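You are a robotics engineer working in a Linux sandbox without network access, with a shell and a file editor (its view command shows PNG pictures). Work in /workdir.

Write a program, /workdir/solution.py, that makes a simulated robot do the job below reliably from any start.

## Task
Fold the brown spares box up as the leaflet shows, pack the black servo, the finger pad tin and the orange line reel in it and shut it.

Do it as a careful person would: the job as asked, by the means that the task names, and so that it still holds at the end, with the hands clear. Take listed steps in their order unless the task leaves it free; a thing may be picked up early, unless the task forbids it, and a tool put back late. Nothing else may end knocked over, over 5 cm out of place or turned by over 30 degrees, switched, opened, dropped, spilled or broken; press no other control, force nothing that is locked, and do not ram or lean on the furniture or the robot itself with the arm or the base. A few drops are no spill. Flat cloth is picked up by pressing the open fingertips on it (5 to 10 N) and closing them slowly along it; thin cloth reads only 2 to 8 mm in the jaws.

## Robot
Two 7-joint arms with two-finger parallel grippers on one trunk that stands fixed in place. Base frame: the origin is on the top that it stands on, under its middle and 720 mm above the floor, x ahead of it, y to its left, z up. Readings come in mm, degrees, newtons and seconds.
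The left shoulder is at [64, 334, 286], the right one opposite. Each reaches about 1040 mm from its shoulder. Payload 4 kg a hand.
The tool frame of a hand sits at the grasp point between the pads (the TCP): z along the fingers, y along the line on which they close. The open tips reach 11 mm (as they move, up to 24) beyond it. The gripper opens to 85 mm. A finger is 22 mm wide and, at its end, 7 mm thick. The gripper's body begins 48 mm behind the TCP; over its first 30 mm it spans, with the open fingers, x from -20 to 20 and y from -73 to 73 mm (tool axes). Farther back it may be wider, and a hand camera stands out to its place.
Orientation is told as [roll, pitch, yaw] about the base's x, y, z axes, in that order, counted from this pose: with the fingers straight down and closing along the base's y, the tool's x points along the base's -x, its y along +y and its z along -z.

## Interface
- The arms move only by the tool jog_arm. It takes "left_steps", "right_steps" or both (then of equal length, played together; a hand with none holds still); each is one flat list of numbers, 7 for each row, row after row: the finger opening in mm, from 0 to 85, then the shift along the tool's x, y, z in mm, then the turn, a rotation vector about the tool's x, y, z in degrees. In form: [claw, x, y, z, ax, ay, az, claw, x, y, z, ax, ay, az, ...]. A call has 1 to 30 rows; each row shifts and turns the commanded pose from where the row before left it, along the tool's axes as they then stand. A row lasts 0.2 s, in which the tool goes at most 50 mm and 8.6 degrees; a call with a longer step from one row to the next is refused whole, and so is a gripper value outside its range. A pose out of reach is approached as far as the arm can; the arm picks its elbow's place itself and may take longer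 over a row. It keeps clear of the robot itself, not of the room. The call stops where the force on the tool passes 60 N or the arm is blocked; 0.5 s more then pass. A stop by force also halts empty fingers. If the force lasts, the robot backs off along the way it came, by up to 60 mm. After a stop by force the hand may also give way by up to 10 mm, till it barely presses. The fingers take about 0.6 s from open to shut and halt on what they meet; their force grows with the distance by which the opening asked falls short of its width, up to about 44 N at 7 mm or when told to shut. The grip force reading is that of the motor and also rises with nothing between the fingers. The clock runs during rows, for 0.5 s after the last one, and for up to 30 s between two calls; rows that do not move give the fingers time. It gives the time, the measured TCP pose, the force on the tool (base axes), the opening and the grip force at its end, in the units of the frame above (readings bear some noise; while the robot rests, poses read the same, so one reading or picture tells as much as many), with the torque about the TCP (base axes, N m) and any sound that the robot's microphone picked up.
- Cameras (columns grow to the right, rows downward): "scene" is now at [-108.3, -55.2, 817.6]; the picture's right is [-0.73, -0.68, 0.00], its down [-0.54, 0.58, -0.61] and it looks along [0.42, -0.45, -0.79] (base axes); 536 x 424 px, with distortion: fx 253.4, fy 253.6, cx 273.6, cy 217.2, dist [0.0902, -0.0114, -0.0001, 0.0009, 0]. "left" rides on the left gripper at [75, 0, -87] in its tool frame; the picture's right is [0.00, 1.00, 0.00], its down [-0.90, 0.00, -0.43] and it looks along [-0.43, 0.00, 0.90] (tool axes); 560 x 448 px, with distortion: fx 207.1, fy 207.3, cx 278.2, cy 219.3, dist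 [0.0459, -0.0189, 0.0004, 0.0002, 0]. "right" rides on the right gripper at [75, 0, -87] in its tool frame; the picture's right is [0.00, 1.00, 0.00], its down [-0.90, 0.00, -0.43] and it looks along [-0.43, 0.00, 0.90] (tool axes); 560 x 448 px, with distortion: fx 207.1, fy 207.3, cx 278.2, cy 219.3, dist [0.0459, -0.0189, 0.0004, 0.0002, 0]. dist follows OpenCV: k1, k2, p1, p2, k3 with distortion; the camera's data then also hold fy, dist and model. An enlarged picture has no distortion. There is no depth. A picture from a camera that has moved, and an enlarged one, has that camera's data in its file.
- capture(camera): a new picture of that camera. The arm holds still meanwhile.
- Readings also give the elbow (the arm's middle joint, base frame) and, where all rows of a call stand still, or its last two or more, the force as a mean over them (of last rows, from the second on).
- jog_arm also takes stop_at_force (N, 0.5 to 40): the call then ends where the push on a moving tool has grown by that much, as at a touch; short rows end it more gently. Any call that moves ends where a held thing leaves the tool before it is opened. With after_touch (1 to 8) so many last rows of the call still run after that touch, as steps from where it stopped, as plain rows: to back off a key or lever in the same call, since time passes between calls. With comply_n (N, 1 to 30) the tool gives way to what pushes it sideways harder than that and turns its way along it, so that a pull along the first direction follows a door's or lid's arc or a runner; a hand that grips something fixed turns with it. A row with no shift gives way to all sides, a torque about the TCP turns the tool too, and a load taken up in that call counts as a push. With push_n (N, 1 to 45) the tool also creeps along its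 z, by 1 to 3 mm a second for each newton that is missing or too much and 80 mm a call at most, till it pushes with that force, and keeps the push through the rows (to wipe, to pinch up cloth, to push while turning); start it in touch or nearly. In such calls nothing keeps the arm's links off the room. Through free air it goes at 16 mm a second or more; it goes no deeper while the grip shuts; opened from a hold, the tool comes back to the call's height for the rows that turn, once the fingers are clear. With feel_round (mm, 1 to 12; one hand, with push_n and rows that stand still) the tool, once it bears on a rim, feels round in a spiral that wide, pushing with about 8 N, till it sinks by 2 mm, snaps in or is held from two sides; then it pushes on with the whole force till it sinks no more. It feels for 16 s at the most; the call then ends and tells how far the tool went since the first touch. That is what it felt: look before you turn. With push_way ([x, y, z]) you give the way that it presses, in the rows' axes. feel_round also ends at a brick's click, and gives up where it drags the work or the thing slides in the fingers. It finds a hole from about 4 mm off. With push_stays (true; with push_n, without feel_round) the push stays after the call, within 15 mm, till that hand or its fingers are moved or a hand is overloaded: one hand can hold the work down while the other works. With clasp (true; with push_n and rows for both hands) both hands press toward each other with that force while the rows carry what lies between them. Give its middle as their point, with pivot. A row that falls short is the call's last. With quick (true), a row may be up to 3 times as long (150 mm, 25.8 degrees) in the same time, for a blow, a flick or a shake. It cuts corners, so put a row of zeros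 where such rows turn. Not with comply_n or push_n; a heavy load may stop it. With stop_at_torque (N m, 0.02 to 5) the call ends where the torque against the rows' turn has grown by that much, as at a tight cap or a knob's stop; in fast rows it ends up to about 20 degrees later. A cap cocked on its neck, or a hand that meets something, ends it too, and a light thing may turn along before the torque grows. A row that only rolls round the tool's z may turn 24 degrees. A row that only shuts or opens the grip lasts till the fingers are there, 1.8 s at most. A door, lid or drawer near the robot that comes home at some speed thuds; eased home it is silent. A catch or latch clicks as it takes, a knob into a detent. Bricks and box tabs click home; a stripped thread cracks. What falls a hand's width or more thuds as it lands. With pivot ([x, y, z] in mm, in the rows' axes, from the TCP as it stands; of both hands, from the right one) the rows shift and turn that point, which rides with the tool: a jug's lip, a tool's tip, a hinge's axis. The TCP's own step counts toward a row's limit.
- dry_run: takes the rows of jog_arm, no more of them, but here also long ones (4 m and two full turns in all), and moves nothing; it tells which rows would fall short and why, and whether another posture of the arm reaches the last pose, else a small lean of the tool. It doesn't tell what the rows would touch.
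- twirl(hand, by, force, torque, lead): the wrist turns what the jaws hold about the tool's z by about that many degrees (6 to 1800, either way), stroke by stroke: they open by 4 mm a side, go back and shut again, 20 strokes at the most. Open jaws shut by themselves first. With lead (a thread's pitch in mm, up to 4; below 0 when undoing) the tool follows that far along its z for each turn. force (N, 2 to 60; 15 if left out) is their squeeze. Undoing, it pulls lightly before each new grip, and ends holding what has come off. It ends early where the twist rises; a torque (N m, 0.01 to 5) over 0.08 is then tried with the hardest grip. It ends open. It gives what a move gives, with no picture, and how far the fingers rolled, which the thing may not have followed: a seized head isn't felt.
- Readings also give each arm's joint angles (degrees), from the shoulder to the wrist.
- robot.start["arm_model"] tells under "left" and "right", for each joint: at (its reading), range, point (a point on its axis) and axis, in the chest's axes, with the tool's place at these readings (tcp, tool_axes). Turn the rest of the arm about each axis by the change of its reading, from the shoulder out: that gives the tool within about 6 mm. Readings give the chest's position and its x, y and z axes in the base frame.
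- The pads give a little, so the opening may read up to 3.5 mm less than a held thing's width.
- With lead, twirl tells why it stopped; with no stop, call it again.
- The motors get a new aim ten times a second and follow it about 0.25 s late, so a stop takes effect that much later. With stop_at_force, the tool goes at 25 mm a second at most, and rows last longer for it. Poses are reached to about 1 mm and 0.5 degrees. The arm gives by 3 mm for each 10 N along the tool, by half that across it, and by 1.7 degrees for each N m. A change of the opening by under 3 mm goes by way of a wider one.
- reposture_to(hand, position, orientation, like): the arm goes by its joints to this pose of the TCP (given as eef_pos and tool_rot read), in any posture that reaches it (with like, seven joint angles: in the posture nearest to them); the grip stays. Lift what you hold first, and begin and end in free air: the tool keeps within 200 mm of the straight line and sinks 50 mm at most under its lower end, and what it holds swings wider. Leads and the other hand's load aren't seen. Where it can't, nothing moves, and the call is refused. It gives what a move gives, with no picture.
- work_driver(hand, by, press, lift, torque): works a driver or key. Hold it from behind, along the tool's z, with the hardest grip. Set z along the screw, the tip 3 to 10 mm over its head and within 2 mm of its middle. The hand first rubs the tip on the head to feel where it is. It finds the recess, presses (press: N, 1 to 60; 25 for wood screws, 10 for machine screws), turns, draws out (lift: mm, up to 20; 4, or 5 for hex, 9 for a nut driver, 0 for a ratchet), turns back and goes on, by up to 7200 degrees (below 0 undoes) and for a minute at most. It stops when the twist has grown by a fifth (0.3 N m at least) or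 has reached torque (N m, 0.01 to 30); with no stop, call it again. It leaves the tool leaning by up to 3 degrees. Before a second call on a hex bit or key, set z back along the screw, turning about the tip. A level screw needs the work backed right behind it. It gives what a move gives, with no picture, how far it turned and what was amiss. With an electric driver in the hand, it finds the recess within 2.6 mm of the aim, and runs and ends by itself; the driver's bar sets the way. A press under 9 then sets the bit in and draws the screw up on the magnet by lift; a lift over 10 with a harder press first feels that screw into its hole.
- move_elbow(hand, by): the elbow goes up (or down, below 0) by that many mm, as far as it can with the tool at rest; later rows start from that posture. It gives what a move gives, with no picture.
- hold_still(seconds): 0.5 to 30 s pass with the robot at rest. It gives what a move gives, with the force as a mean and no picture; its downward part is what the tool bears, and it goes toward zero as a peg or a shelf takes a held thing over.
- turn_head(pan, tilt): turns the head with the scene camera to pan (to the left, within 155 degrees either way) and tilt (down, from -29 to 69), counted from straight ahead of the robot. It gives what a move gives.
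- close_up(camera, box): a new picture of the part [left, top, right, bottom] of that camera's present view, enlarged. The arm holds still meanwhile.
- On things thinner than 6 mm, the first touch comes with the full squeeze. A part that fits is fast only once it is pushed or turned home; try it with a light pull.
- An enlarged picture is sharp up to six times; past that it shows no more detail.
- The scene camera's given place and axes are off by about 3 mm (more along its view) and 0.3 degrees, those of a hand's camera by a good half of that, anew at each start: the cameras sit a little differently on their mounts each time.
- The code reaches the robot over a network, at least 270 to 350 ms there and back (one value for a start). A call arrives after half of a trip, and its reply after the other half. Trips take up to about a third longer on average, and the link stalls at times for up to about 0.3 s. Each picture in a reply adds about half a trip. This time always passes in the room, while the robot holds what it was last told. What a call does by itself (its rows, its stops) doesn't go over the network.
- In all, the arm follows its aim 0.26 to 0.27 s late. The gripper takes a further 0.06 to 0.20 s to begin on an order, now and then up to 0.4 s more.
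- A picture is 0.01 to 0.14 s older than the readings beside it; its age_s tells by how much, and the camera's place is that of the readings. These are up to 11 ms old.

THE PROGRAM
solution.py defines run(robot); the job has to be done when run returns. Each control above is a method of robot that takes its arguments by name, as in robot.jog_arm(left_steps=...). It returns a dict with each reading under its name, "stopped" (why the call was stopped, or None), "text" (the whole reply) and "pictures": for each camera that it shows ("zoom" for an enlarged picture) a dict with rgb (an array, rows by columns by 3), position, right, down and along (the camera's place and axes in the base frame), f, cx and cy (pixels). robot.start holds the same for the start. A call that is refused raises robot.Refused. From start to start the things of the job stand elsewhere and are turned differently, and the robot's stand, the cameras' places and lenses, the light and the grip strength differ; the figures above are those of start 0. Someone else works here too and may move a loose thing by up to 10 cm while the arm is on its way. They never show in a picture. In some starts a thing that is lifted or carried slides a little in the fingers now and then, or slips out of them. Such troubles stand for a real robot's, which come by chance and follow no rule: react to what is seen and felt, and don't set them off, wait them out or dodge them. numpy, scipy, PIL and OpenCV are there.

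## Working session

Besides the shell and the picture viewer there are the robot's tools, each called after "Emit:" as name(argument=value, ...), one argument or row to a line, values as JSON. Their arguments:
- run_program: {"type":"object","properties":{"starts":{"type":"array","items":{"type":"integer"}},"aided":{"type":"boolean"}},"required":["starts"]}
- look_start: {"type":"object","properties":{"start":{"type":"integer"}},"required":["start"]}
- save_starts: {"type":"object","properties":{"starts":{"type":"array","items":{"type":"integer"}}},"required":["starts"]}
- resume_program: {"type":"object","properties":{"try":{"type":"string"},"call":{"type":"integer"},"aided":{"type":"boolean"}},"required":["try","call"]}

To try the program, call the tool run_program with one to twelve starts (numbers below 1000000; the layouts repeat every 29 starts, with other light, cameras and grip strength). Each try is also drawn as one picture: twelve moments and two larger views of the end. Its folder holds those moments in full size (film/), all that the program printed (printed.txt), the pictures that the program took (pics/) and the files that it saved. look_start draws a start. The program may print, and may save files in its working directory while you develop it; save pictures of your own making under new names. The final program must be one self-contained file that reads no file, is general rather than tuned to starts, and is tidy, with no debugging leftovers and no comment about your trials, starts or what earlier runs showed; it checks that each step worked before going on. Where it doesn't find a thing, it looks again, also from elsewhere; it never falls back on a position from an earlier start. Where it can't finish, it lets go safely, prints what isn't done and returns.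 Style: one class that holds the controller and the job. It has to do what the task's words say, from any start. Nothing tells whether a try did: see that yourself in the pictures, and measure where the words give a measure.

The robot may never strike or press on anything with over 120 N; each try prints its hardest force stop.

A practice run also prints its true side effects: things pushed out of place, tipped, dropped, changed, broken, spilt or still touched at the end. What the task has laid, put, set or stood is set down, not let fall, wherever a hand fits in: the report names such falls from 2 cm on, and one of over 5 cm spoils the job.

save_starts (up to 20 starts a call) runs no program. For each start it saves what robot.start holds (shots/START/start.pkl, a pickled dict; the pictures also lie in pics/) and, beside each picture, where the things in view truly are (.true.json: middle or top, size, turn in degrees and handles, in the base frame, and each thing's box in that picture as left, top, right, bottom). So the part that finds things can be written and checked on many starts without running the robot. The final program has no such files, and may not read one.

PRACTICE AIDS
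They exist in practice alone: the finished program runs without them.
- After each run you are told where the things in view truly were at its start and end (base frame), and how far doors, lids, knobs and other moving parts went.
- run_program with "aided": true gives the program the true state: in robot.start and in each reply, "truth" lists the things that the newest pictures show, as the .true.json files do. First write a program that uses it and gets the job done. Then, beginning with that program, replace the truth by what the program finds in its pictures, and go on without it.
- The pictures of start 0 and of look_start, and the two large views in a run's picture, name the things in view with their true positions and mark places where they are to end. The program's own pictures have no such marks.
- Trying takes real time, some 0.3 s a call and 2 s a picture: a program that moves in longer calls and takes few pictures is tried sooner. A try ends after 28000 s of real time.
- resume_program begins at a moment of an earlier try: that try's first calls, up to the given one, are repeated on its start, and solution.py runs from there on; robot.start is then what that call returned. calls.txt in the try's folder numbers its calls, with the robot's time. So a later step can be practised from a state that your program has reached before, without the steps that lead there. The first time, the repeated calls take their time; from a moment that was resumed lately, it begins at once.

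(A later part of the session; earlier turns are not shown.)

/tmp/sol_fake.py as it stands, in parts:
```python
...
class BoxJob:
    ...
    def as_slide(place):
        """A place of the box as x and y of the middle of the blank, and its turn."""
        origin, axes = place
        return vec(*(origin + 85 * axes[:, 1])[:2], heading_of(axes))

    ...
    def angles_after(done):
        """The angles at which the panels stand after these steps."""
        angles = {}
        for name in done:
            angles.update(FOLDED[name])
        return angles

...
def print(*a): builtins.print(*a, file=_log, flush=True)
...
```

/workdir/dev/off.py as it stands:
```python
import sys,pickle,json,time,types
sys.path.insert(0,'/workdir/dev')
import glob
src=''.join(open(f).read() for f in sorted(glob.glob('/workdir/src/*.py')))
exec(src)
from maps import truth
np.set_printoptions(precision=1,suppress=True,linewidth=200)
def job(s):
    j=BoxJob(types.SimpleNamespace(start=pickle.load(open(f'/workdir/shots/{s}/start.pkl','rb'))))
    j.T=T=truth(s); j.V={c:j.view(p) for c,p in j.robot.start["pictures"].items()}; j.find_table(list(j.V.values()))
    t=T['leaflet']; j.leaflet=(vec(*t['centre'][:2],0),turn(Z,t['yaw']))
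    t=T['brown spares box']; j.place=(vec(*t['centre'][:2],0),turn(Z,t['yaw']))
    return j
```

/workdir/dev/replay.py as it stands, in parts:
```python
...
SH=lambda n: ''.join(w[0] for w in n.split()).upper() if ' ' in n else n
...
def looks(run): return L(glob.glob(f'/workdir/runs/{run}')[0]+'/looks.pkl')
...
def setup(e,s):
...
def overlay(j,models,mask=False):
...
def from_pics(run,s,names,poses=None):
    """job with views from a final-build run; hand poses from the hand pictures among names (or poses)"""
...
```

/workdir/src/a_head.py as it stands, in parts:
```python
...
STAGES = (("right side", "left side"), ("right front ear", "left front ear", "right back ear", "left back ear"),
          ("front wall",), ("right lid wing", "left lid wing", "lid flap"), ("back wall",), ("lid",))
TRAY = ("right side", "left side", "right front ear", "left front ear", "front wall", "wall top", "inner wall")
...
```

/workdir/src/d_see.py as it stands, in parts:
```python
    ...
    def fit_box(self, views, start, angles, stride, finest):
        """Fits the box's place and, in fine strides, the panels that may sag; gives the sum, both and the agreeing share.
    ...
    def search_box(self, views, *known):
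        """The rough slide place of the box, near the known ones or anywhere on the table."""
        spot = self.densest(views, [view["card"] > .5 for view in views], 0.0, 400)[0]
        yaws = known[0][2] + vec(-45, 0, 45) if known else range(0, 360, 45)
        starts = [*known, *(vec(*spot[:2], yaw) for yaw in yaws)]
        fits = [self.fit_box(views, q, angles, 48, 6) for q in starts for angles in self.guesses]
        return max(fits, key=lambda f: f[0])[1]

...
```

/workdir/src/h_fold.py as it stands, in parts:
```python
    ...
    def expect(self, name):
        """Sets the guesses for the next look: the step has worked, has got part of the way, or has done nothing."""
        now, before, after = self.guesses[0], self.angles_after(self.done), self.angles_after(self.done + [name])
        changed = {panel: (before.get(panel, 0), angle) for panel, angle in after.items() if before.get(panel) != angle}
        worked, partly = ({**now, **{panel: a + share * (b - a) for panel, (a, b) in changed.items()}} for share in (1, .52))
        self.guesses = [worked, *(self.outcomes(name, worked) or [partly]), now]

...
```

View /tmp/m1.png

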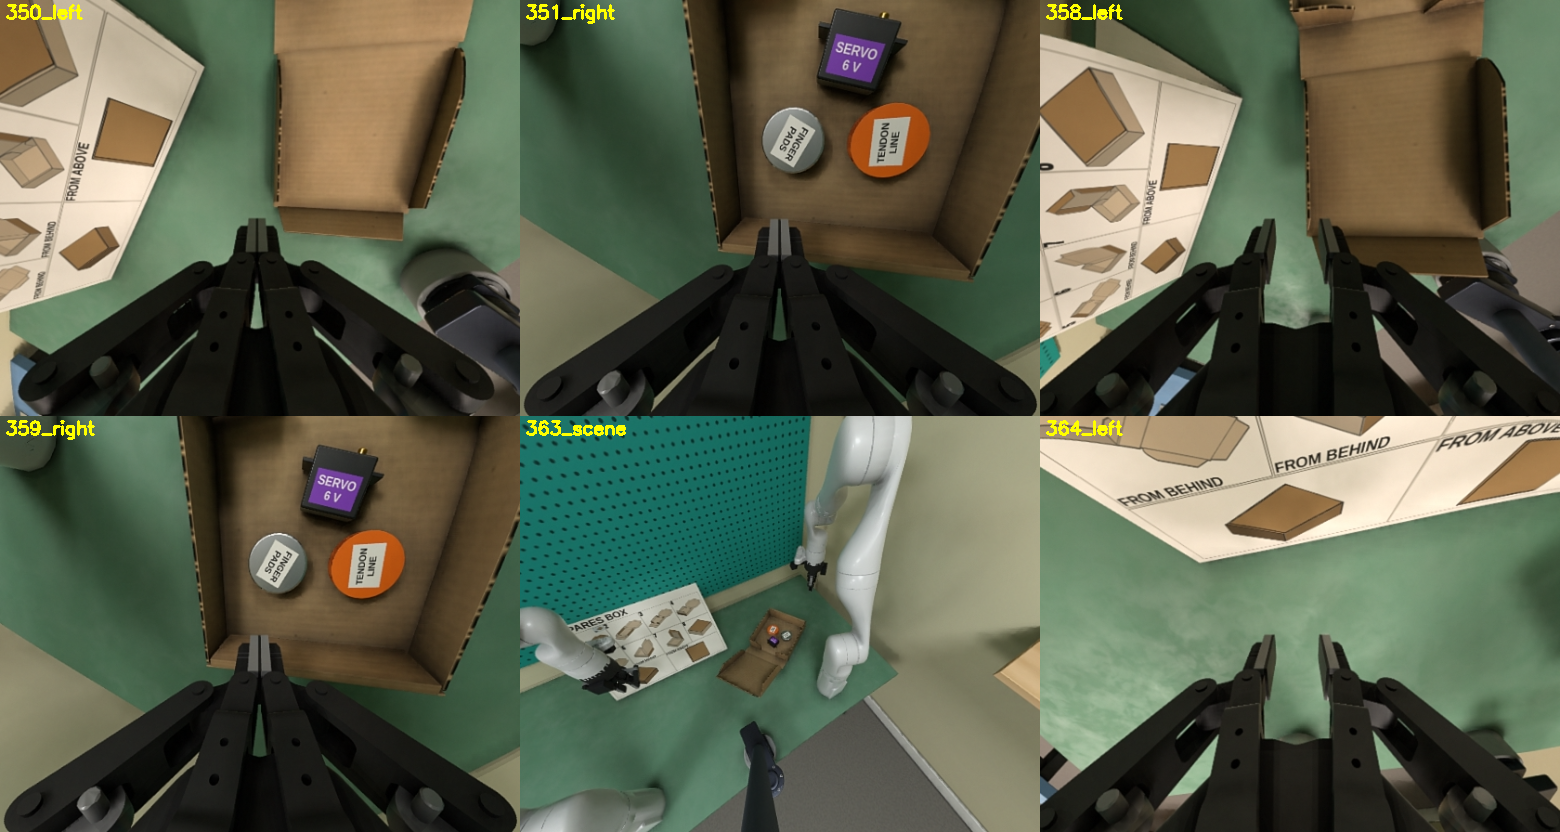

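View /tmp/m2.png

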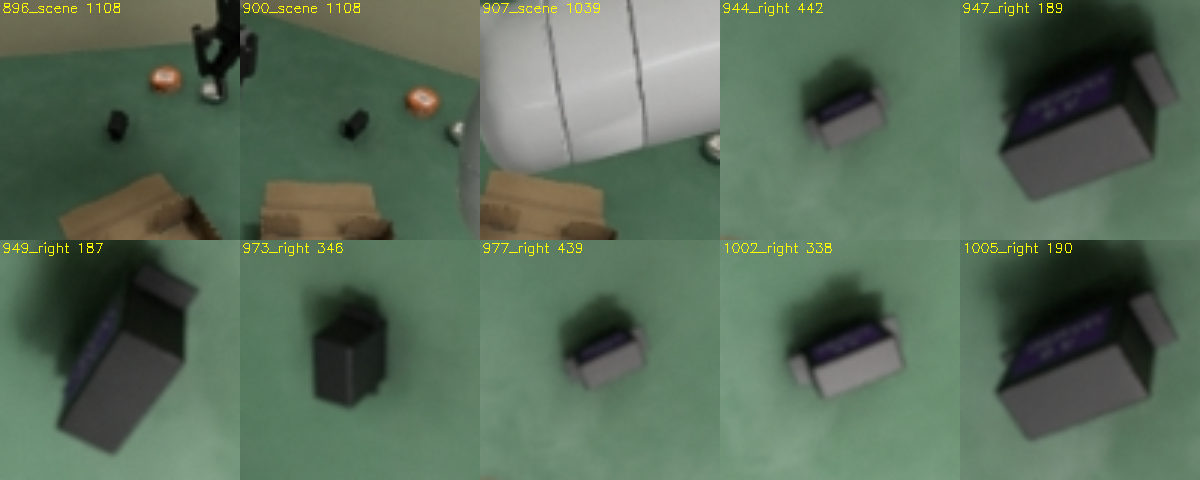

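```bash
cd /workdir; sed -n 1,98p src/d_see.py | grep -n "def view" -A62 | cut -d- -f2- | cut -c1-150; grep -n "def densest" -A22 src/d_see.py | cut -c1-160; cat > /tmp/r117.py <<'E'
import sys; sys.path.insert(0,'/workdir/dev')
from replay import *
run='078_start117'
j0=from_pics(run,117,['350_left','351_right'])
def prep(j):
    j.done=[n for st in STAGES[:4] for n in st]; return j
prep(j0); A=j0.angles_after(j0.done); j0.guesses=[A]
q=j0.search_box(j0.views); w,q,a,ag=j0.fit_box(j0.views,q,A,4,.5); print(q,ag,{SH(k):round(v) for k,v in a.items() if k not in TRAY})
j=prep(from_pics(run,117,['358_left','359_right'])); j.guesses=[A]; j.expect('back wall')
j2=from_pics(run,117,['363_scene','364_left','365_right'])
for views in (j.views,j.views+j2.views):
  for g in j.guesses:
    w,q1,a,ag=j.fit_box(views,q,g,4,.5); print(round(w),q1,round(ag,3),{SH(k):round(v) for k,v in a.items() if k not in TRAY})
w,q1,a,ag=j.fit_box(j.views,q,j.guesses[0],4,.5)
j.pics+=j2.pics[:1]; j.views+=j2.views[:1]
cv2.imwrite('/tmp/m.png',overlay(j,[(q1,a,(0,0,255))],True))
E
timeout 200 python /tmp/r117.py
```

```text
4:    def view(self, picture):
        """A picture freed of distortion, as its projection and masks of the kinds of colour.

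        Colours are judged against the green of the table. What the robot hides is left out.
        """
        lens = np.array([(picture["f"], 0, picture["cx"]), (0, picture.get("fy", picture["f"]), picture["cy"]), (0, 0, 1)])
        rgb = cv2.GaussianBlur(picture["rgb"].astype(np.float32), (0, 0), .7) + 4
        rgb = cv2.undistort(rgb, lens, vec(*picture.get("dist", (0,) * 5)))
        seen = cv2.erode((rgb.min(-1) > 3.9).astype(np.uint8), np.ones((3, 3), np.uint8))
        rgb = np.maximum(rgb, 4)
        a, b = np.log(rgb[..., 1] / rgb[..., 0]), np.log(rgb[..., 1] / rgb[..., 2])
        green = (a > .18) & (a < .55) & (b > .1) & (rgb[..., 1] > 45)
        a0, b0, g0 = [np.median(c[green]) for c in (a, b, rgb[..., 1])] if green.sum() > 2000 else (.33, .25, 100)
        a, b, light = a - a0, b - b0, rgb.max(-1) / g0
        view = dict(eye=vec(*picture["position"]), matrix=lens @ [picture["right"], picture["down"], picture["along"]])
        view["seen"], view["table"] = seen, (np.abs(a) < .15) & (np.abs(b) < .15) & (light > .25) & (seen > 0)
        seen[self.silhouette(view, self.robot_shapes()) > 0] = 0
        for centre, radius in self.robot_balls():
            u, v, depth = self.project(view, centre)
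            if depth > radius + 15 and np.hypot(u - lens[0, 2], v - lens[1, 2]) < 3 * lens[0, 0]:
                stretch = np.linalg.norm(centre - view["eye"]) / depth
                cv2.circle(seen, (int(u), int(v)), int(lens[0, 0] * radius * stretch / depth), 0, -1)
        seen = seen > 0
        card = np.clip(-(a + .25) / .12, -1, 1) * (seen & (a > -.72) & (a < .32) & (b > -.13) & (b < .65) & (light > .1))
        view.update(seen=seen, card=card, green=seen & (a > -.15), ground=view["table"] | (card > .9) & (b > 0) & (a > -.62),
                    white=seen & (np.abs(a + .32) < .12) & (b < -.06) & (b > -.35) & (light > .7),
                    orange=seen * (b > -.05) * np.clip(-(a + .57) / .15, 0, 1) * np.clip(2 * light - 1, 0, 1),
                    purple=seen & (a < -.3) & (b < -.42))
        neutral = seen & (np.abs(a + .29) < .15) & (b > -.45)
        view.update(black=neutral & (b < -.08) & (light < .9), grey=neutral & (b < -.02) & (light > .7))
        return view

    def robot_shapes(self):
        """Convex bodies that cover the feet of the arms, and the fingers as they stand."""
        bodies = [np.array([foot + (*(radius * point), z) for point in CIRCLE for z in np.linspace(0, top[2], 8)])
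                  for foot, top, radius in self.posts[:2]]
        for hand in HANDS:
            (p, R), half = self.pose(hand), self.reply[hand + "_gripper_width"] / 2
            tip = finger_reach(2 * half)
            cuts = [(13, half - 2, half + 9, tip + 1), (14, half - 2, half + 13, tip - 30),
                    (13, half - 2, half + 24, tip - 33), (25, 0, 80, -72)]
            cuts = np.array([[(x, y, z) for x in (-a, a) for y in (b, c)] for a, b, c, z in cuts]).reshape(2, 8, 3)
            bodies += [p + body * (1, side, 1) @ R.T for body in cuts for side in (-1, 1)]
        return bodies

    def robot_balls(self):
        """Middles and radii of balls that cover the mast, and the arms down to the fingers."""
        bars, balls = self.posts[2:-1], []
        for hand in HANDS:
            p, R = self.pose(hand)
            elbow = vec(*self.reply[hand + "_elbow"])
            bars += [(self.shoulder[hand], elbow, 62), (elbow, p - WRIST_TO_TCP * R[:, 2], 54)]
            balls += zip(self.hand_balls(p, R)[8:], HAND_BALLS[8:, 3] + 2)
        return balls + [(centre, radius) for a, b, radius in bars for centre in np.linspace(a, b, 24)]

    def look(self, *cameras):
        views = [self.view(self.call("capture", camera=camera)["pictures"][camera]) for camera in cameras]
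        for hand in set(cameras) & set(HANDS):
            self.trim(hand)
        return [self.crop(view) for view in views] if self.leaflet else views

    def crop(self, view):
        """Leaves out of a view what lies beyond the table's walls, and the leaflet."""
146:    def densest(self, views, images, height, size, spacing=8.0, near=(0 * Z, np.inf)):
147-        """The spot over the table, within a circle, around which these images of the views hold most, and their share there."""
148-        grid = self.table_grid(height, spacing)
149-        found = [self.sample(view, image.astype(np.float32), grid) for view, image in zip(views, images)]
150-        found = np.max(found, 0).clip(0) + np.min(found, 0).clip(None, 0)
151-        free = (self.table_gaps(grid).min(-1) > 0) & (self.trunk_gap(grid * (1, 1, 0)) > 0)
152-        found, free = (cv2.GaussianBlur(np.float32(image), (0, 0), size / spacing / 3) for image in (found * free, free))
153-        found = found / np.maximum(free, .4) * (np.linalg.norm((grid - near[0])[..., :2], axis=-1) < near[1])
154-        return grid.reshape(-1, 3)[np.argmax(found)] * (1, 1, 0), found.max()
155-
156-    @staticmethod
157-    def placed(bodies, q):
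158-        """Bodies shifted and turned to a place given as x, y and turn."""
159-        c, s = np.cos(np.radians(q[2])), np.sin(np.radians(q[2]))
160-        return [body @ ((c, s, 0), (-s, c, 0), (0, 0, 1)) + (q[0], q[1], 0) for body in bodies]
161-
162-    def leaflet_shape(self, q):
163-        half, foot, lean, top = LEAFLET
164-        faces = [np.array([(x, side * foot * (1 - t) + lean * t, top * t) for x in np.linspace(-half, half, 6) for t in (0, .5, 1)])
165-                 for side in (-1, 1)]
166-        return self.placed(faces, q)
167-
168-    def find_leaflet(self, views):
[ 314.  -205.    32.8] 0.9889581389799592 {'RBE': 90, 'LBE': 90, 'RLW': 100, 'LLW': 108, 'LF': 68}
126065 [ 313.5 -203.5   32.4] 0.989 {'RBE': 90, 'LBE': 90, 'RLW': 100, 'LLW': 104, 'LF': 60, 'BW': 24, 'lid': 5}
79952 [ 309.5 -198.5   32.8] 0.628 {'RBE': 90, 'LBE': 90, 'RLW': 100, 'LLW': 100, 'LF': 58, 'BW': 90, 'lid': 5}
124915 [ 313.5 -204.5   32.8] 0.989 {'RBE': 90, 'LBE': 90, 'RLW': 100, 'LLW': 104, 'LF': 58, 'BW': 26, 'lid': 0}
126109 [ 313.5 -204.5   32.8] 0.992 {'RBE': 90, 'LBE': 90, 'RLW': 100, 'LLW': 106, 'LF': 57, 'BW': 14, 'lid': 19}
126567 [ 313.5 -204.5   32.9] 0.993 {'RBE': 90, 'LBE': 90, 'RLW': 100, 'LLW': 97, 'LF': 56, 'BW': 6, 'lid': 25}
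117523 [ 312.5 -205.    33.5] 0.931 {'RBE': 90, 'LBE': 90, 'RLW': 87, 'LLW': 79, 'LF': 54}
155042 [ 314.  -203.5   32.5] 0.989 {'RBE': 90, 'LBE': 90, 'RLW': 102, 'LLW': 104, 'LF': 60, 'BW': 24, 'lid': 5}
106122 [ 313.  -203.5   32.9] 0.677 {'RBE': 90, 'LBE': 90, 'RLW': 100, 'LLW': 100, 'LF': 57, 'BW': 85, 'lid': 5}
153705 [ 313.5 -204.    32.8] 0.989 {'RBE': 90, 'LBE': 90, 'RLW': 101, 'LLW': 102, 'LF': 58, 'BW': 23, 'lid': 3}
155150 [ 313.5 -204.5   33. ] 0.992 {'RBE': 90, 'LBE': 90, 'RLW': 101, 'LLW': 105, 'LF': 56, 'BW': 14, 'lid': 18}
155518 [ 313.5 -204.    32.8] 0.992 {'RBE': 90, 'LBE': 90, 'RLW': 98, 'LLW': 96, 'LF': 56, 'BW': 6, 'lid': 25}
136161 [ 313.  -206.    33.8] 0.877 {'RBE': 90, 'LBE': 90, 'RLW': 86, 'LLW': 79, 'LF': 67}
```

View /tmp/m.png

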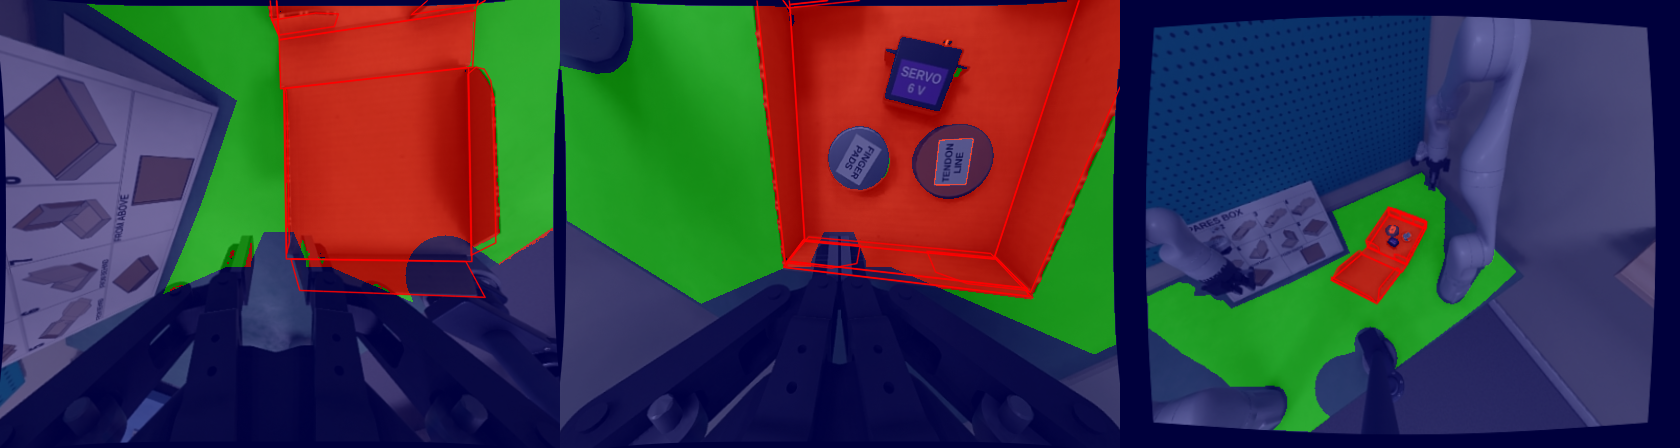

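```bash
cd /workdir; cat > /tmp/bw.py <<'E'
import sys; sys.path.insert(0,'/workdir/dev')
from replay import *
runs=sorted(glob.glob('runs/07[3456]_start*'))[int(sys.argv[1])::2]
for r in runs:
    run=r.split('/')[1]; s=int(run.split('start')[1])
    try: es=looks(run)
    except Exception: continue
    for e in es:
        if e[1]!='box': continue
        gs=e[3]['guesses']; g=[x for x in gs if x.get('back wall')==0 and x.get('lid')==25]
        if not g or 'back wall' in e[3]['done'] or len(e[4][0])!=2: continue
        j=setup(e,s); j.views=j.views[:2]; q=j.as_slide(j.place)
        f=[j.fit_box(j.views,q,a,4,.5) for a in (gs[0],g[0])]
        print(run,e[0],'true',round(j.true.get('back wall',-99)),round(j.true.get('lid',-99)),'diff',round(f[1][0]-f[0][0]),'of',round(f[0][0]),[(round(x[2]['back wall']),round(x[2]['lid'])) for x in f],flush=True)
        break
E
(timeout 100 python /tmp/bw.py 0 > /tmp/b0.txt 2>&1 &  timeout 100 python /tmp/bw.py 1 > /tmp/b1.txt 2>&1; wait); cat /tmp/b0.txt /tmp/b1.txt | sort
```

```text
073_start1 290 true 0 5 diff -481 of 125761 [(24, 8), (12, 25)]
073_start14 281 true 26 6 diff -549 of 72934 [(24, 10), (12, 25)]
073_start15 289 true 0 4 diff -937 of 76589 [(30, 1), (10, 29)]
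073_start17 305 true 27 6 diff -467 of 102335 [(24, 7), (12, 24)]
073_start18 290 true 27 5 diff -1072 of 79240 [(30, 0), (12, 25)]
073_start22 252 true 0 4 diff -568 of 127720 [(24, 5), (10, 24)]
073_start3 393 true 80 6 diff -798 of 81271 [(24, 11), (10, 29)]
073_start53 307 true 0 4 diff -538 of 73248 [(24, 5), (12, 20)]
073_start54 314 true 76 6 diff -523 of 86369 [(24, 5), (2, 30)]
074_start0 337 true 21 -4 diff -741 of 107743 [(15, -8), (-6, 19)]
074_start10 305 true 77 4 diff -1345 of 79620 [(24, 6), (8, 23)]
074_start11 366 true 25 6 diff -575 of 73742 [(24, 6), (11, 24)]
074_start16 308 true 78 0 diff -3298 of 95271 [(24, 5), (0, 25)]
074_start19 304 true 25 6 diff -684 of 75501 [(24, 5), (12, 19)]
074_start27 305 true 25 7 diff -433 of 73798 [(24, 5), (10, 25)]
074_start4 359 true 27 5 diff -763 of 78348 [(26, 5), (12, 22)]
074_start6 342 true 29 3 diff -413 of 74285 [(24, 5), (12, 25)]
074_start7 318 true 26 6 diff -937 of 77995 [(24, 6), (9, 24)]
075_start58 278 true 0 6 diff -788 of 75011 [(24, 5), (12, 24)]
075_start60 307 true 0 8 diff -617 of 77546 [(24, 5), (6, 26)]
075_start63 311 true 75 6 diff -824 of 77592 [(24, 5), (8, 24)]
075_start66 309 true 0 7 diff -582 of 78394 [(24, 8), (12, 25)]
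075_start70 258 true 0 5 diff -667 of 74581 [(24, 5), (12, 24)]
075_start78 306 true 28 6 diff -916 of 126067 [(24, 10), (8, 30)]
075_start79 294 true 0 9 diff -306 of 79625 [(24, 6), (6, 26)]
075_start81 309 true 0 8 diff -406 of 66262 [(24, 4), (10, 30)]
075_start86 286 true 0 4 diff -580 of 71541 [(24, 9), (12, 25)]
076_start100 312 true 25 5 diff -1448 of 53251 [(24, 5), (0, 31)]
076_start101 283 true 0 4 diff -706 of 74551 [(24, 6), (12, 24)]
076_start102 314 true 16 -3 diff -281 of 81063 [(14, -1), (0, 18)]
076_start103 266 true 74 4 diff -2716 of 98678 [(24, 5), (3, 25)]
076_start105 358 true 25 6 diff -676 of 79569 [(24, 5), (7, 25)]
076_start106 278 true 27 4 diff -566 of 123528 [(24, 5), (6, 28)]
076_start107 286 true 26 4 diff -1484 of 95406 [(24, 5), (5, 25)]
076_start108 696 true 24 7 diff -63 of 78509 [(24, 5), (6, 26)]
076_start110 288 true 0 6 diff -4317 of 95185 [(24, 5), (0, 25)]
076_start112 316 true 0 6 diff -861 of 79343 [(25, 5), (6, 30)]
```

```bash
cd /workdir && grep -n "OUTCOMES" -A14 src/a_head.py | head -60 && cat src/h_fold.py
```

```text
121:OUTCOMES = {
122-    **{ear: ((ear,), ((27,), (-80,))) for ear in STAGES[1]},
123-    "front wall": (TRAY[4:], ((8, 40, 8), (50, 49, 20), (48, 52, 52), (46, 38, 64), (50, 14, 76), (19, 18, 80))),
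124-    "back wall": (("back wall", "lid"), ((80, 4), (50, 4), (26, 25), (0, 25))),
125-    "lid": (("back wall", "lid", "lid flap"), ((86, 72, 45), (68, 60, 45), (50, 52, 45), (50, 55, 8), (26, 36, 45), (80, 4, 45))),
126-}
127-
128-# The fingertips' way behind the lid: y, z, and how far above them the lid's end lies on the fingers.
129-BEHIND_LID = np.array([
130-    (350, 180, 0), (348, 38, 0), (321, 38, 24), (296, 94, 24), (258, 140, 24), (209, 175, 24),
131-    (154, 192, 24), (93, 190, 0), (50, 175, 0), (24, 146, 0), (22, 110, 0), (44, 78, 0), (68, 63, 0)], float)
132-
133-# Where a hand is told to be, how wide, and the longest shift in a row on the way there.
134-Aim = namedtuple("Aim", "p R width step", defaults=(0.0, 45.0))
135-

    # ------------------------------------------------------------------ folding

    def posed(self, p, R, step=45.0):
        """The aim for a tool pose that is given in the box frame."""
        return Aim(self.place[0] + self.place[1] @ p, self.place[1] @ R, 0.0, step)

    def take_up(self, name):
        """Chooses how to do a step here, brings both hands over it and looks where the box now is.

        Gives the pushing hand, the holding hand, and the push and the hold in the box frame.
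        """
        step = self.step_for(name, self.done)
        for _ in range(3):
            score, hand, i, j = self.rate_step(step, self.place, 0.0)
            if score < 0:
                raise Setback(f"the hands cannot both reach the {name}")
            push, hold = ({key: value[k] for key, value in ways.items() if np.ndim(value)}
                          for ways, k in ((step["push"], i), (step["hold"], j)))
            goals = {hand: (push["p"][0], push["R"][0]), OTHER[hand]: (hold["p"][0] + HOVER * Z, hold["R"][0])}
            self.bring({h: self.posed(*pose) for h, pose in goals.items()})
            self.find_box(HANDS)
            if all(np.linalg.norm(self.posed(*pose).p - self.aim[h].p) < 14 for h, pose in goals.items()):
                self.expect(name)
                return hand, OTHER[hand], push, hold
        raise Setback("the box did not stay where it was seen")

    def expect(self, name):
        """Sets the guesses for the next look: the step has worked, has got part of the way, or has done nothing."""
        now, before, after = self.guesses[0], self.angles_after(self.done), self.angles_after(self.done + [name])
        changed = {panel: (before.get(panel, 0), angle) for panel, angle in after.items() if before.get(panel) != angle}
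        worked, partly = ({**now, **{panel: a + share * (b - a) for panel, (a, b) in changed.items()}} for share in (1, .52))
        self.guesses = [worked, *(self.outcomes(name, worked) or [partly]), now]

    @staticmethod
    def outcomes(name, angles):
        panels, others = OUTCOMES.get(name, ((), ()))
        return [{**angles, **dict(zip(panels, other))} for other in others]

    def feel_edge(self, hand, held, edge, R, out, squeeze, room=9):
        """Sets the fingertips on the table and pushes them against the card.

        Gives how far its edge is from where it was thought, and how much farther than reckoned the hand has to aim for a force.
        """
        holder, found, slack = OTHER[hand], np.zeros(3), 0.0

        def at(r, force, step):
            return self.loaded(hand, Aim(edge + found + (r - slack) * out, R), force, step)

        self.must_move({holder: self.press(holder, held, 38), hand: [Aim(edge + (room + 2) * out + 8 * Z, R, 0, 25), at(room, 6 * Z, 4)]})
        for _ in range(3):
            if self.force(hand)[2] > 3:
                break
            found[2] -= 2
            self.must_move({hand: [at(room, 6 * Z, 4)]})
        self.note("down", hand, holder)
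        level = self.pose(hand)[0][2] - edge[2]
        brace = self.bear(holder, 38 * Z - .6 * squeeze * out)
        way = [at(0, 5 * Z + out, 4)]
        for _ in range(4):
            self.must_move({hand: way + [at(0, 4 * Z + squeeze * out, 3)], holder: [self.aim[holder]] * (3 * len(way)) + [brace]})
            self.note("push", hand, holder)
            p, force, way = self.pose(hand)[0], self.force(hand), []
            found += dot(p - edge - found, out) * out
            slack = np.clip(dot(p - self.aim[hand].p - self.give(hand) @ force, out), 0, 6)
            if dot(force, out) > .55 * squeeze:
                return vec(*found[:2], level), slack
        raise Setback("the card's edge was not felt")

    def pry(self, hand, held, crease, R, out, depth, angle, squeeze):
        """Lifts a flap by friction on its edge; gives its crease as it was felt."""
        found, slack = self.feel_edge(hand, held, crease + depth * out, R, out, squeeze)
        crease, way = crease + found, []
        for a in np.radians(np.linspace(0, angle, 13)):
            radial, across = np.cos(a) * out + np.sin(a) * Z, np.sin(a) * out - np.cos(a) * Z
            way.append(self.loaded(hand, Aim(crease + (depth - slack) * radial, R), squeeze * radial + min(24 * a, 5) * across, 45))
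        self.must_move({hand: way})
        self.note("pried", hand, OTHER[hand])
        return crease

    def fold_flap(self, name):
        """Pries a side, a wing or the flap up, gets behind its edge and pushes it right over, as it springs half back."""
        hand, holder, push, hold = self.take_up(name)
        most, dwell = next(value for key, value in OVERBEND.items() if name.endswith(key))
        held, depth = self.posed(hold["p"][0], hold["R"][0]), push["depth"]
        out = self.place[1] @ vec(*PANELS[name][2], 0)
        spot, R = self.posed(push["spot"], push["R"][0])[:2]
        crease = spot + self.tip_offset(R, out)
        if self.angles.get(name, 0) < 18:
            crease = self.pry(hand, held, crease, R, out, depth, 36, 18)
        else:
            self.must_move({holder: self.press(holder, held, 38)})

        def at(r, z, force=0 * Z, speed=45):
            return self.loaded(hand, Aim(crease + r * out + z * Z, R), force, speed)

        way = [at(depth + 6, .55 * depth, speed=8), at(depth + 6, 3, speed=12), at(depth - 2, 2, 12 * out, 4)]
        for a in np.radians(np.arange(20, 91, 7)):
            way.append(at(depth * np.cos(a), 2 + min(depth * (np.sin(a) - .26), depth - 17), max(12 - 5 * a, 6) * out))
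        self.must_move({hand: way, holder: [self.bear(holder, 38 * Z - 5 * out)]})
        self.note("upright", hand, holder)
        way, radius = [], depth - 12
        for a in np.radians(np.linspace(100, most - 3, 6)):
            force = np.interp(a, np.radians((132, 150)), (6, 20)) if "side" in name else 6
            way.append(at(radius * np.cos(a) + 1.5 * np.sin(a), radius * np.sin(a) + 1.5 - 1.5 * np.cos(a),
                          force * (np.sin(a) * out - np.cos(a) * Z), 8))
        for _ in range(4):
            self.must_move({hand: way})
            corner = self.pose(hand)[0] - crease - 1.5 * Z
            reached = np.degrees(np.arctan2(corner[2], dot(corner, out))) % 360 + 2.3
            self.note(f"over {reached:.1f}", hand, holder)
            if reached > most - 2 or self.force(hand)[2] > 38:
                break
            way = [self.shifted(hand, -min(1.1 * (most - reached), 6) * Z, 4)]
        if dwell:
            self.must_move({hand: [self.aim[hand]] * dwell})
        self.lift_off(hand, holder)

    def sweep_ear(self, name):
        """Sweeps an ear right round, eases it back, leaves it upward, and nudges its side upright again."""
        hand, holder, push, hold = self.take_up(name)
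        way = [self.posed(*pose) for pose in zip(push["path"], push["turns"])]
        first = 0 if self.angles[name] < -52 else 3
        if not first:
            self.must_move({hand: [way[0]._replace(p=way[0].p + 62 * Z)]})
        self.must_move({holder: self.press(holder, self.posed(hold["p"][0], hold["R"][0]), 30),
                        hand: [way[first]._replace(step=15)] + way[first + 1:] + way[-1:] * 10})
        self.note("swept", hand, holder)
        wall, out = self.posed(push["p"][-1], push["R"][-1], 20), np.sign(PANELS[name][1][0]) * self.place[1][:, 0]
        over = [self.posed(push["p"][1], push["R"][1], 16), *(wall._replace(p=wall.p + 24 * out + z * Z) for z in (40, 0))]
        self.must_move({hand: way[-2:13:-1] + over + [self.loaded(hand, wall, 6 * out, 6)]})
        self.note("nudged", hand, holder)
        self.must_move({hand: [wall._replace(p=wall.p + 16 * out, step=10)]})
        self.lift_off(hand, holder)

    def roll_front(self, name):
        """Rolls the front strip over the ears, or raises it again if it has sprung back, and locks it."""
        hand, holder, push, hold = self.take_up(name)
        held, out = self.posed(hold["p"][0], hold["R"][0]), -self.place[1][:, 1]
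        spot, R = self.posed(push["spot"], push["R"][0])[:2]
        middle = spot + self.tip_offset(R, out)

        def along(marks, speed):
            return [self.loaded(hand, Aim(middle - y * out + z * Z, R), f * out + g * Z, speed) for y, z, f, g in marks]

        frames = self.panel_frames(self.angles)
        end = min((PANEL_POINTS[panel] @ frames[panel][0][1] + frames[panel][1][1]).min() for panel in TRAY[4:])
        if end < -196.5:
            for angle in (35, 36, 38):
                middle = self.pry(hand, held, middle + 149 * out, R, out, 50.2, angle, 14) - 149 * out
                self.must_move({hand: along(ROLL_START, 6), holder: [self.bear(holder, 38 * Z - 5 * out)]})
                self.note("lifted", hand, holder)
                self.must_move({hand: along(ROLL_UNDER[:1], 12) + along(ROLL_UNDER[1:], 6)})
                self.note(f"under {dot(self.pose(hand)[0] - middle, out):.1f}", hand, holder)
                if dot(self.pose(hand)[0] - middle, out) < 197 or dot(self.force(hand), out) < 7:
                    break
            else:
                raise Setback("the front strip was not lifted")
            way = along(ROLL_OVER, 6)
        else:
            self.must_move({holder: self.press(holder, held, 38)})
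            way = along(ROLL_AGAIN if self.rolled and end > -165 else ROLL_UNDER + ROLL_OVER, 6)
        self.must_move({hand: way[:-6]})
        self.note("upright", hand, holder)
        self.must_move({hand: way[-6:]})
        self.note("rolled", hand, holder)
        self.rolled = True
        self.pinch_front(hand, middle - self.tip_offset(R, out), self.place[1] @ push["R"][-1])
        self.lift_off(hand, holder)

    def pinch_front(self, hand, middle, R):
        """Turns the hand across the wall, comes down astride it, pinches the inner wall home and presses the tabs into their slots.

        The tabs jam on the floor unless the pinch is rocked, so that the inner finger draws them up.
        """
        holder, (along, back, _) = OTHER[hand], self.place[1].T

        def astride(y, z, width, force, step=6, rock=0.0):
            tips = middle + self.tip_offset(R) + y * back + z * Z + TIP[2] * R[:, 2]
            rocked = turn(along, rock) @ R
            return self.loaded(hand, Aim(tips - finger_reach(width) * rocked[:, 2], rocked, width), force * Z, step)

        self.must_move({hand: [astride(*mark) for mark in OVER_WALL]})
        self.note("opened", hand, holder)
        for mark in ASTRIDE:
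            self.slip_to(hand, astride(*mark))
        self.note("astride", hand)
        self.must_move({holder: [self.bear(holder, 3 * Z)._replace(step=8)]})
        self.pinching = hand
        self.slip_to(hand, astride(-92, 5, 24, 0, 45))
        self.slip_to(hand, self.aim[hand]._replace(width=0.0))
        self.note(f"pinched {self.reply[hand + '_gripper_width']}", hand)
        for _ in range(3):
            for rock in (6.0, -3.0):
                self.slip_to(hand, astride(-93, 5, 0, 0, 45, rock))
                self.note(f"rocked {self.reply[hand + '_gripper_width']}", hand)
            if self.reply[hand + "_gripper_width"] < WALL + 1:
                break
        wall = dot(self.pose(hand)[0] + TIP[2] * self.pose(hand)[1][:, 2] - middle, back)
        self.slip_to(hand, astride(wall, 7, 44, 0))
        self.note("let go", hand)
        self.pinching = None
        self.slip_to(hand, astride(wall, 104, 44, 0, 15))
        self.must_move({hand: [astride(wall, 104, 0, 0)] * 3})
        self.move({hand: [astride(wall, 50, 0, 0, 5)]}, stop_at_force=5)
        if self.pose(hand)[0][2] < astride(wall, 58, 0, 0).p[2]:
            self.must_move({hand: [astride(wall, 52, 0, 32, 3)]})
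        self.note("top", hand)

    def crease_back(self, name):
        """Raises the lid by a wing and holds it up for a while, so that it will bend at the foot of the back wall."""
        hand, holder, push, hold = self.take_up(name)
        way = [self.posed(*pose, 16) for pose in zip(push["path"], push["turns"])]
        self.must_move({holder: self.press(holder, self.posed(hold["p"][0], hold["R"][0]), 28),
                        hand: [self.aim[hand]._replace(width=36)] * 2 + [way[0]._replace(width=36)]})
        self.pinch(hand)
        self.must_move({hand: way[1:7] + way[6:7] * 10})
        self.note("raised", hand)
        self.must_move({hand: way[7:]})
        self.pinch(hand, 30)
        self.note("let go", hand)
        self.lift_off(hand, holder)

    def shut_lid(self, name):
        """One hand brings the lid over from behind and clamps it; the other bends the flap in behind the front wall."""
        hand, holder, push, hold = self.take_up(name)
        back = self.place[1][:, 1]
        behind, clamp = ([self.posed(*pose, 16) for pose in zip(push[part], push[part + " turns"])] for part in ("behind", "clamp"))
        stop, guide = (self.posed(hold["p"][k], hold["R"][k], 20) for k in (0, -1))

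        def off(aim, shift, step=20):
            return aim._replace(p=aim.p + shift, step=step)

        def tuck(away, step=5):
            return self.loaded(holder, off(guide, -away * back), -2 * back, step)

        self.must_move({hand: [aim._replace(step=40) for aim in behind[:2]],
                        holder: [off(stop, 35 * Z - 20 * back), off(stop, -20 * back), off(stop, 0 * Z, 5)]})
        self.note("behind", hand, holder)
        for way in (behind[2:8], behind[8:]) if self.angles["lid"] < 25 else (behind[-1:],):
            self.must_move({hand: way})
            self.note("raise", hand, holder)
        self.must_move({hand: [self.loaded(hand, clamp[0], force * Z) for force in (6, 28)]})
        self.note("clamp", hand, holder)
        self.guesses = [guess for guess in self.guesses if guess["lid"] > 25]
        self.must_move({holder: [self.loaded(holder, stop, -7 * back, 2)]})
        self.note("feel", holder)
        felt = np.clip(dot(self.pose(holder)[0] - stop.p, back), -5, 5)
        guide = off(guide, felt * back)
        self.must_move({holder: [off(stop, -35 * back), off(guide, -50 * back, 30), tuck(20, 10)]})
        self.note("tuck 20", holder)
        self.must_move({holder: [tuck(0, 4)]})
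        self.note("tuck 0", holder)
        top, tucked = off(guide, 22 * back - 3 * Z), dot(self.force(holder), back) > -10
        if tucked:
            self.must_move({hand: [self.loaded(hand, aim, 28 * Z) for aim in clamp[1:] for _ in range(2)],
                            holder: [tuck(0)] * 3 + [tuck(9, 1.5), tuck(25)]})
            self.note("lower", hand, holder)
            p, R = self.pose(hand)
            tucked = p[2] + TIP[2] * R[2, 2] < 53.7
        self.must_move({holder: [off(guide, -45 * back), off(guide, -45 * back + 60 * Z)]})
        if tucked:
            self.must_move({holder: [off(top, 60 * Z)]})
            self.move({holder: [off(top, 10 * Z, 5)]}, stop_at_force=3.5)
            self.note("felt", hand, holder)
            tucked = self.pose(holder)[0][2] < top.p[2] + 15
        if tucked:
            self.must_move({holder: [self.loaded(holder, top, 12 * Z)] * 10})
            self.note("press", hand, holder)
        self.lift_off(hand, holder)
        self.stand_back(120)
        if not tucked:
            self.guesses.append(self.guesses.pop(0))
            raise Setback("the flap did not go in behind the front wall")

    def stand_back(self, most):
        """Raises both hands as far as there is room, and gives the card time to spring back if it will."""
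        rises = np.linspace(0, most, 5)[:, None] * Z
        gaps = [self.air_gaps(hand, aim.p + rises, aim.R, aim.width)[:, :5].min(1) for hand, aim in self.aim.items()]
        rise = rises[np.cumprod(np.min(gaps, 0)[1:] > 8).sum()]
        self.move({hand: [self.shifted(hand, rise, 30)] for hand in HANDS})
        self.call("hold_still", seconds=3)

    def stays(self, name):
        """Whether a step's panel was last seen folded."""
        angle = self.angles.get(name, 0) + self.angles.get("back wall", 0) * (name == "lid")
        return angle >= next(least for key, least in LEAST_ANGLE.items() if name.endswith(key))

    def fold(self, name):
        """Does a step, and looks whether the card stays as it should; in doubt, and at the shut lid, also from higher up."""
        moves = {"front wall": self.roll_front, "back wall": self.crease_back, "lid": self.shut_lid}
        moves.get(name, self.sweep_ear if "ear" in name else self.fold_flap)(name)
        before, guesses = self.as_slide(self.place), list(self.guesses)
        views = self.find_box(HANDS)
        if "ear" in name and self.angles[name] > 0:
            dragged = int(self.travel(before, self.as_slide(self.place)) > 22)
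            self.guesses, self.angles[name] = [guesses[dragged]], guesses[dragged][name]
        if name == "lid" or not self.stays(name) and "ear" not in name:
            self.withdraw()
            self.face(self.place[0])
            self.guesses = guesses
            self.find_box(("scene", *HANDS), views)
        self.note("done " + name)
        if not self.stays(name):
            if name == "back wall":
                self.done = [step for step in self.done if step not in BACK_EARS]
                self.steps, self.scores = {}, {}
            raise Setback(f"the {name} did not stay folded")
        if name == "front wall" and self.clicks < 2:
            self.clicks += 1
            raise Setback("the tabs were not heard to click home")
        self.done.append(name)
        if name == "back wall":
            self.guesses = [guess for guess in self.guesses if guess.get(name, 0) > 0]
        elif "front wall" not in self.done or "ear" not in name:
            self.guesses = [self.angles_after(self.done)]
            self.angles = {**self.guesses[0], name: self.angles[name]}
```

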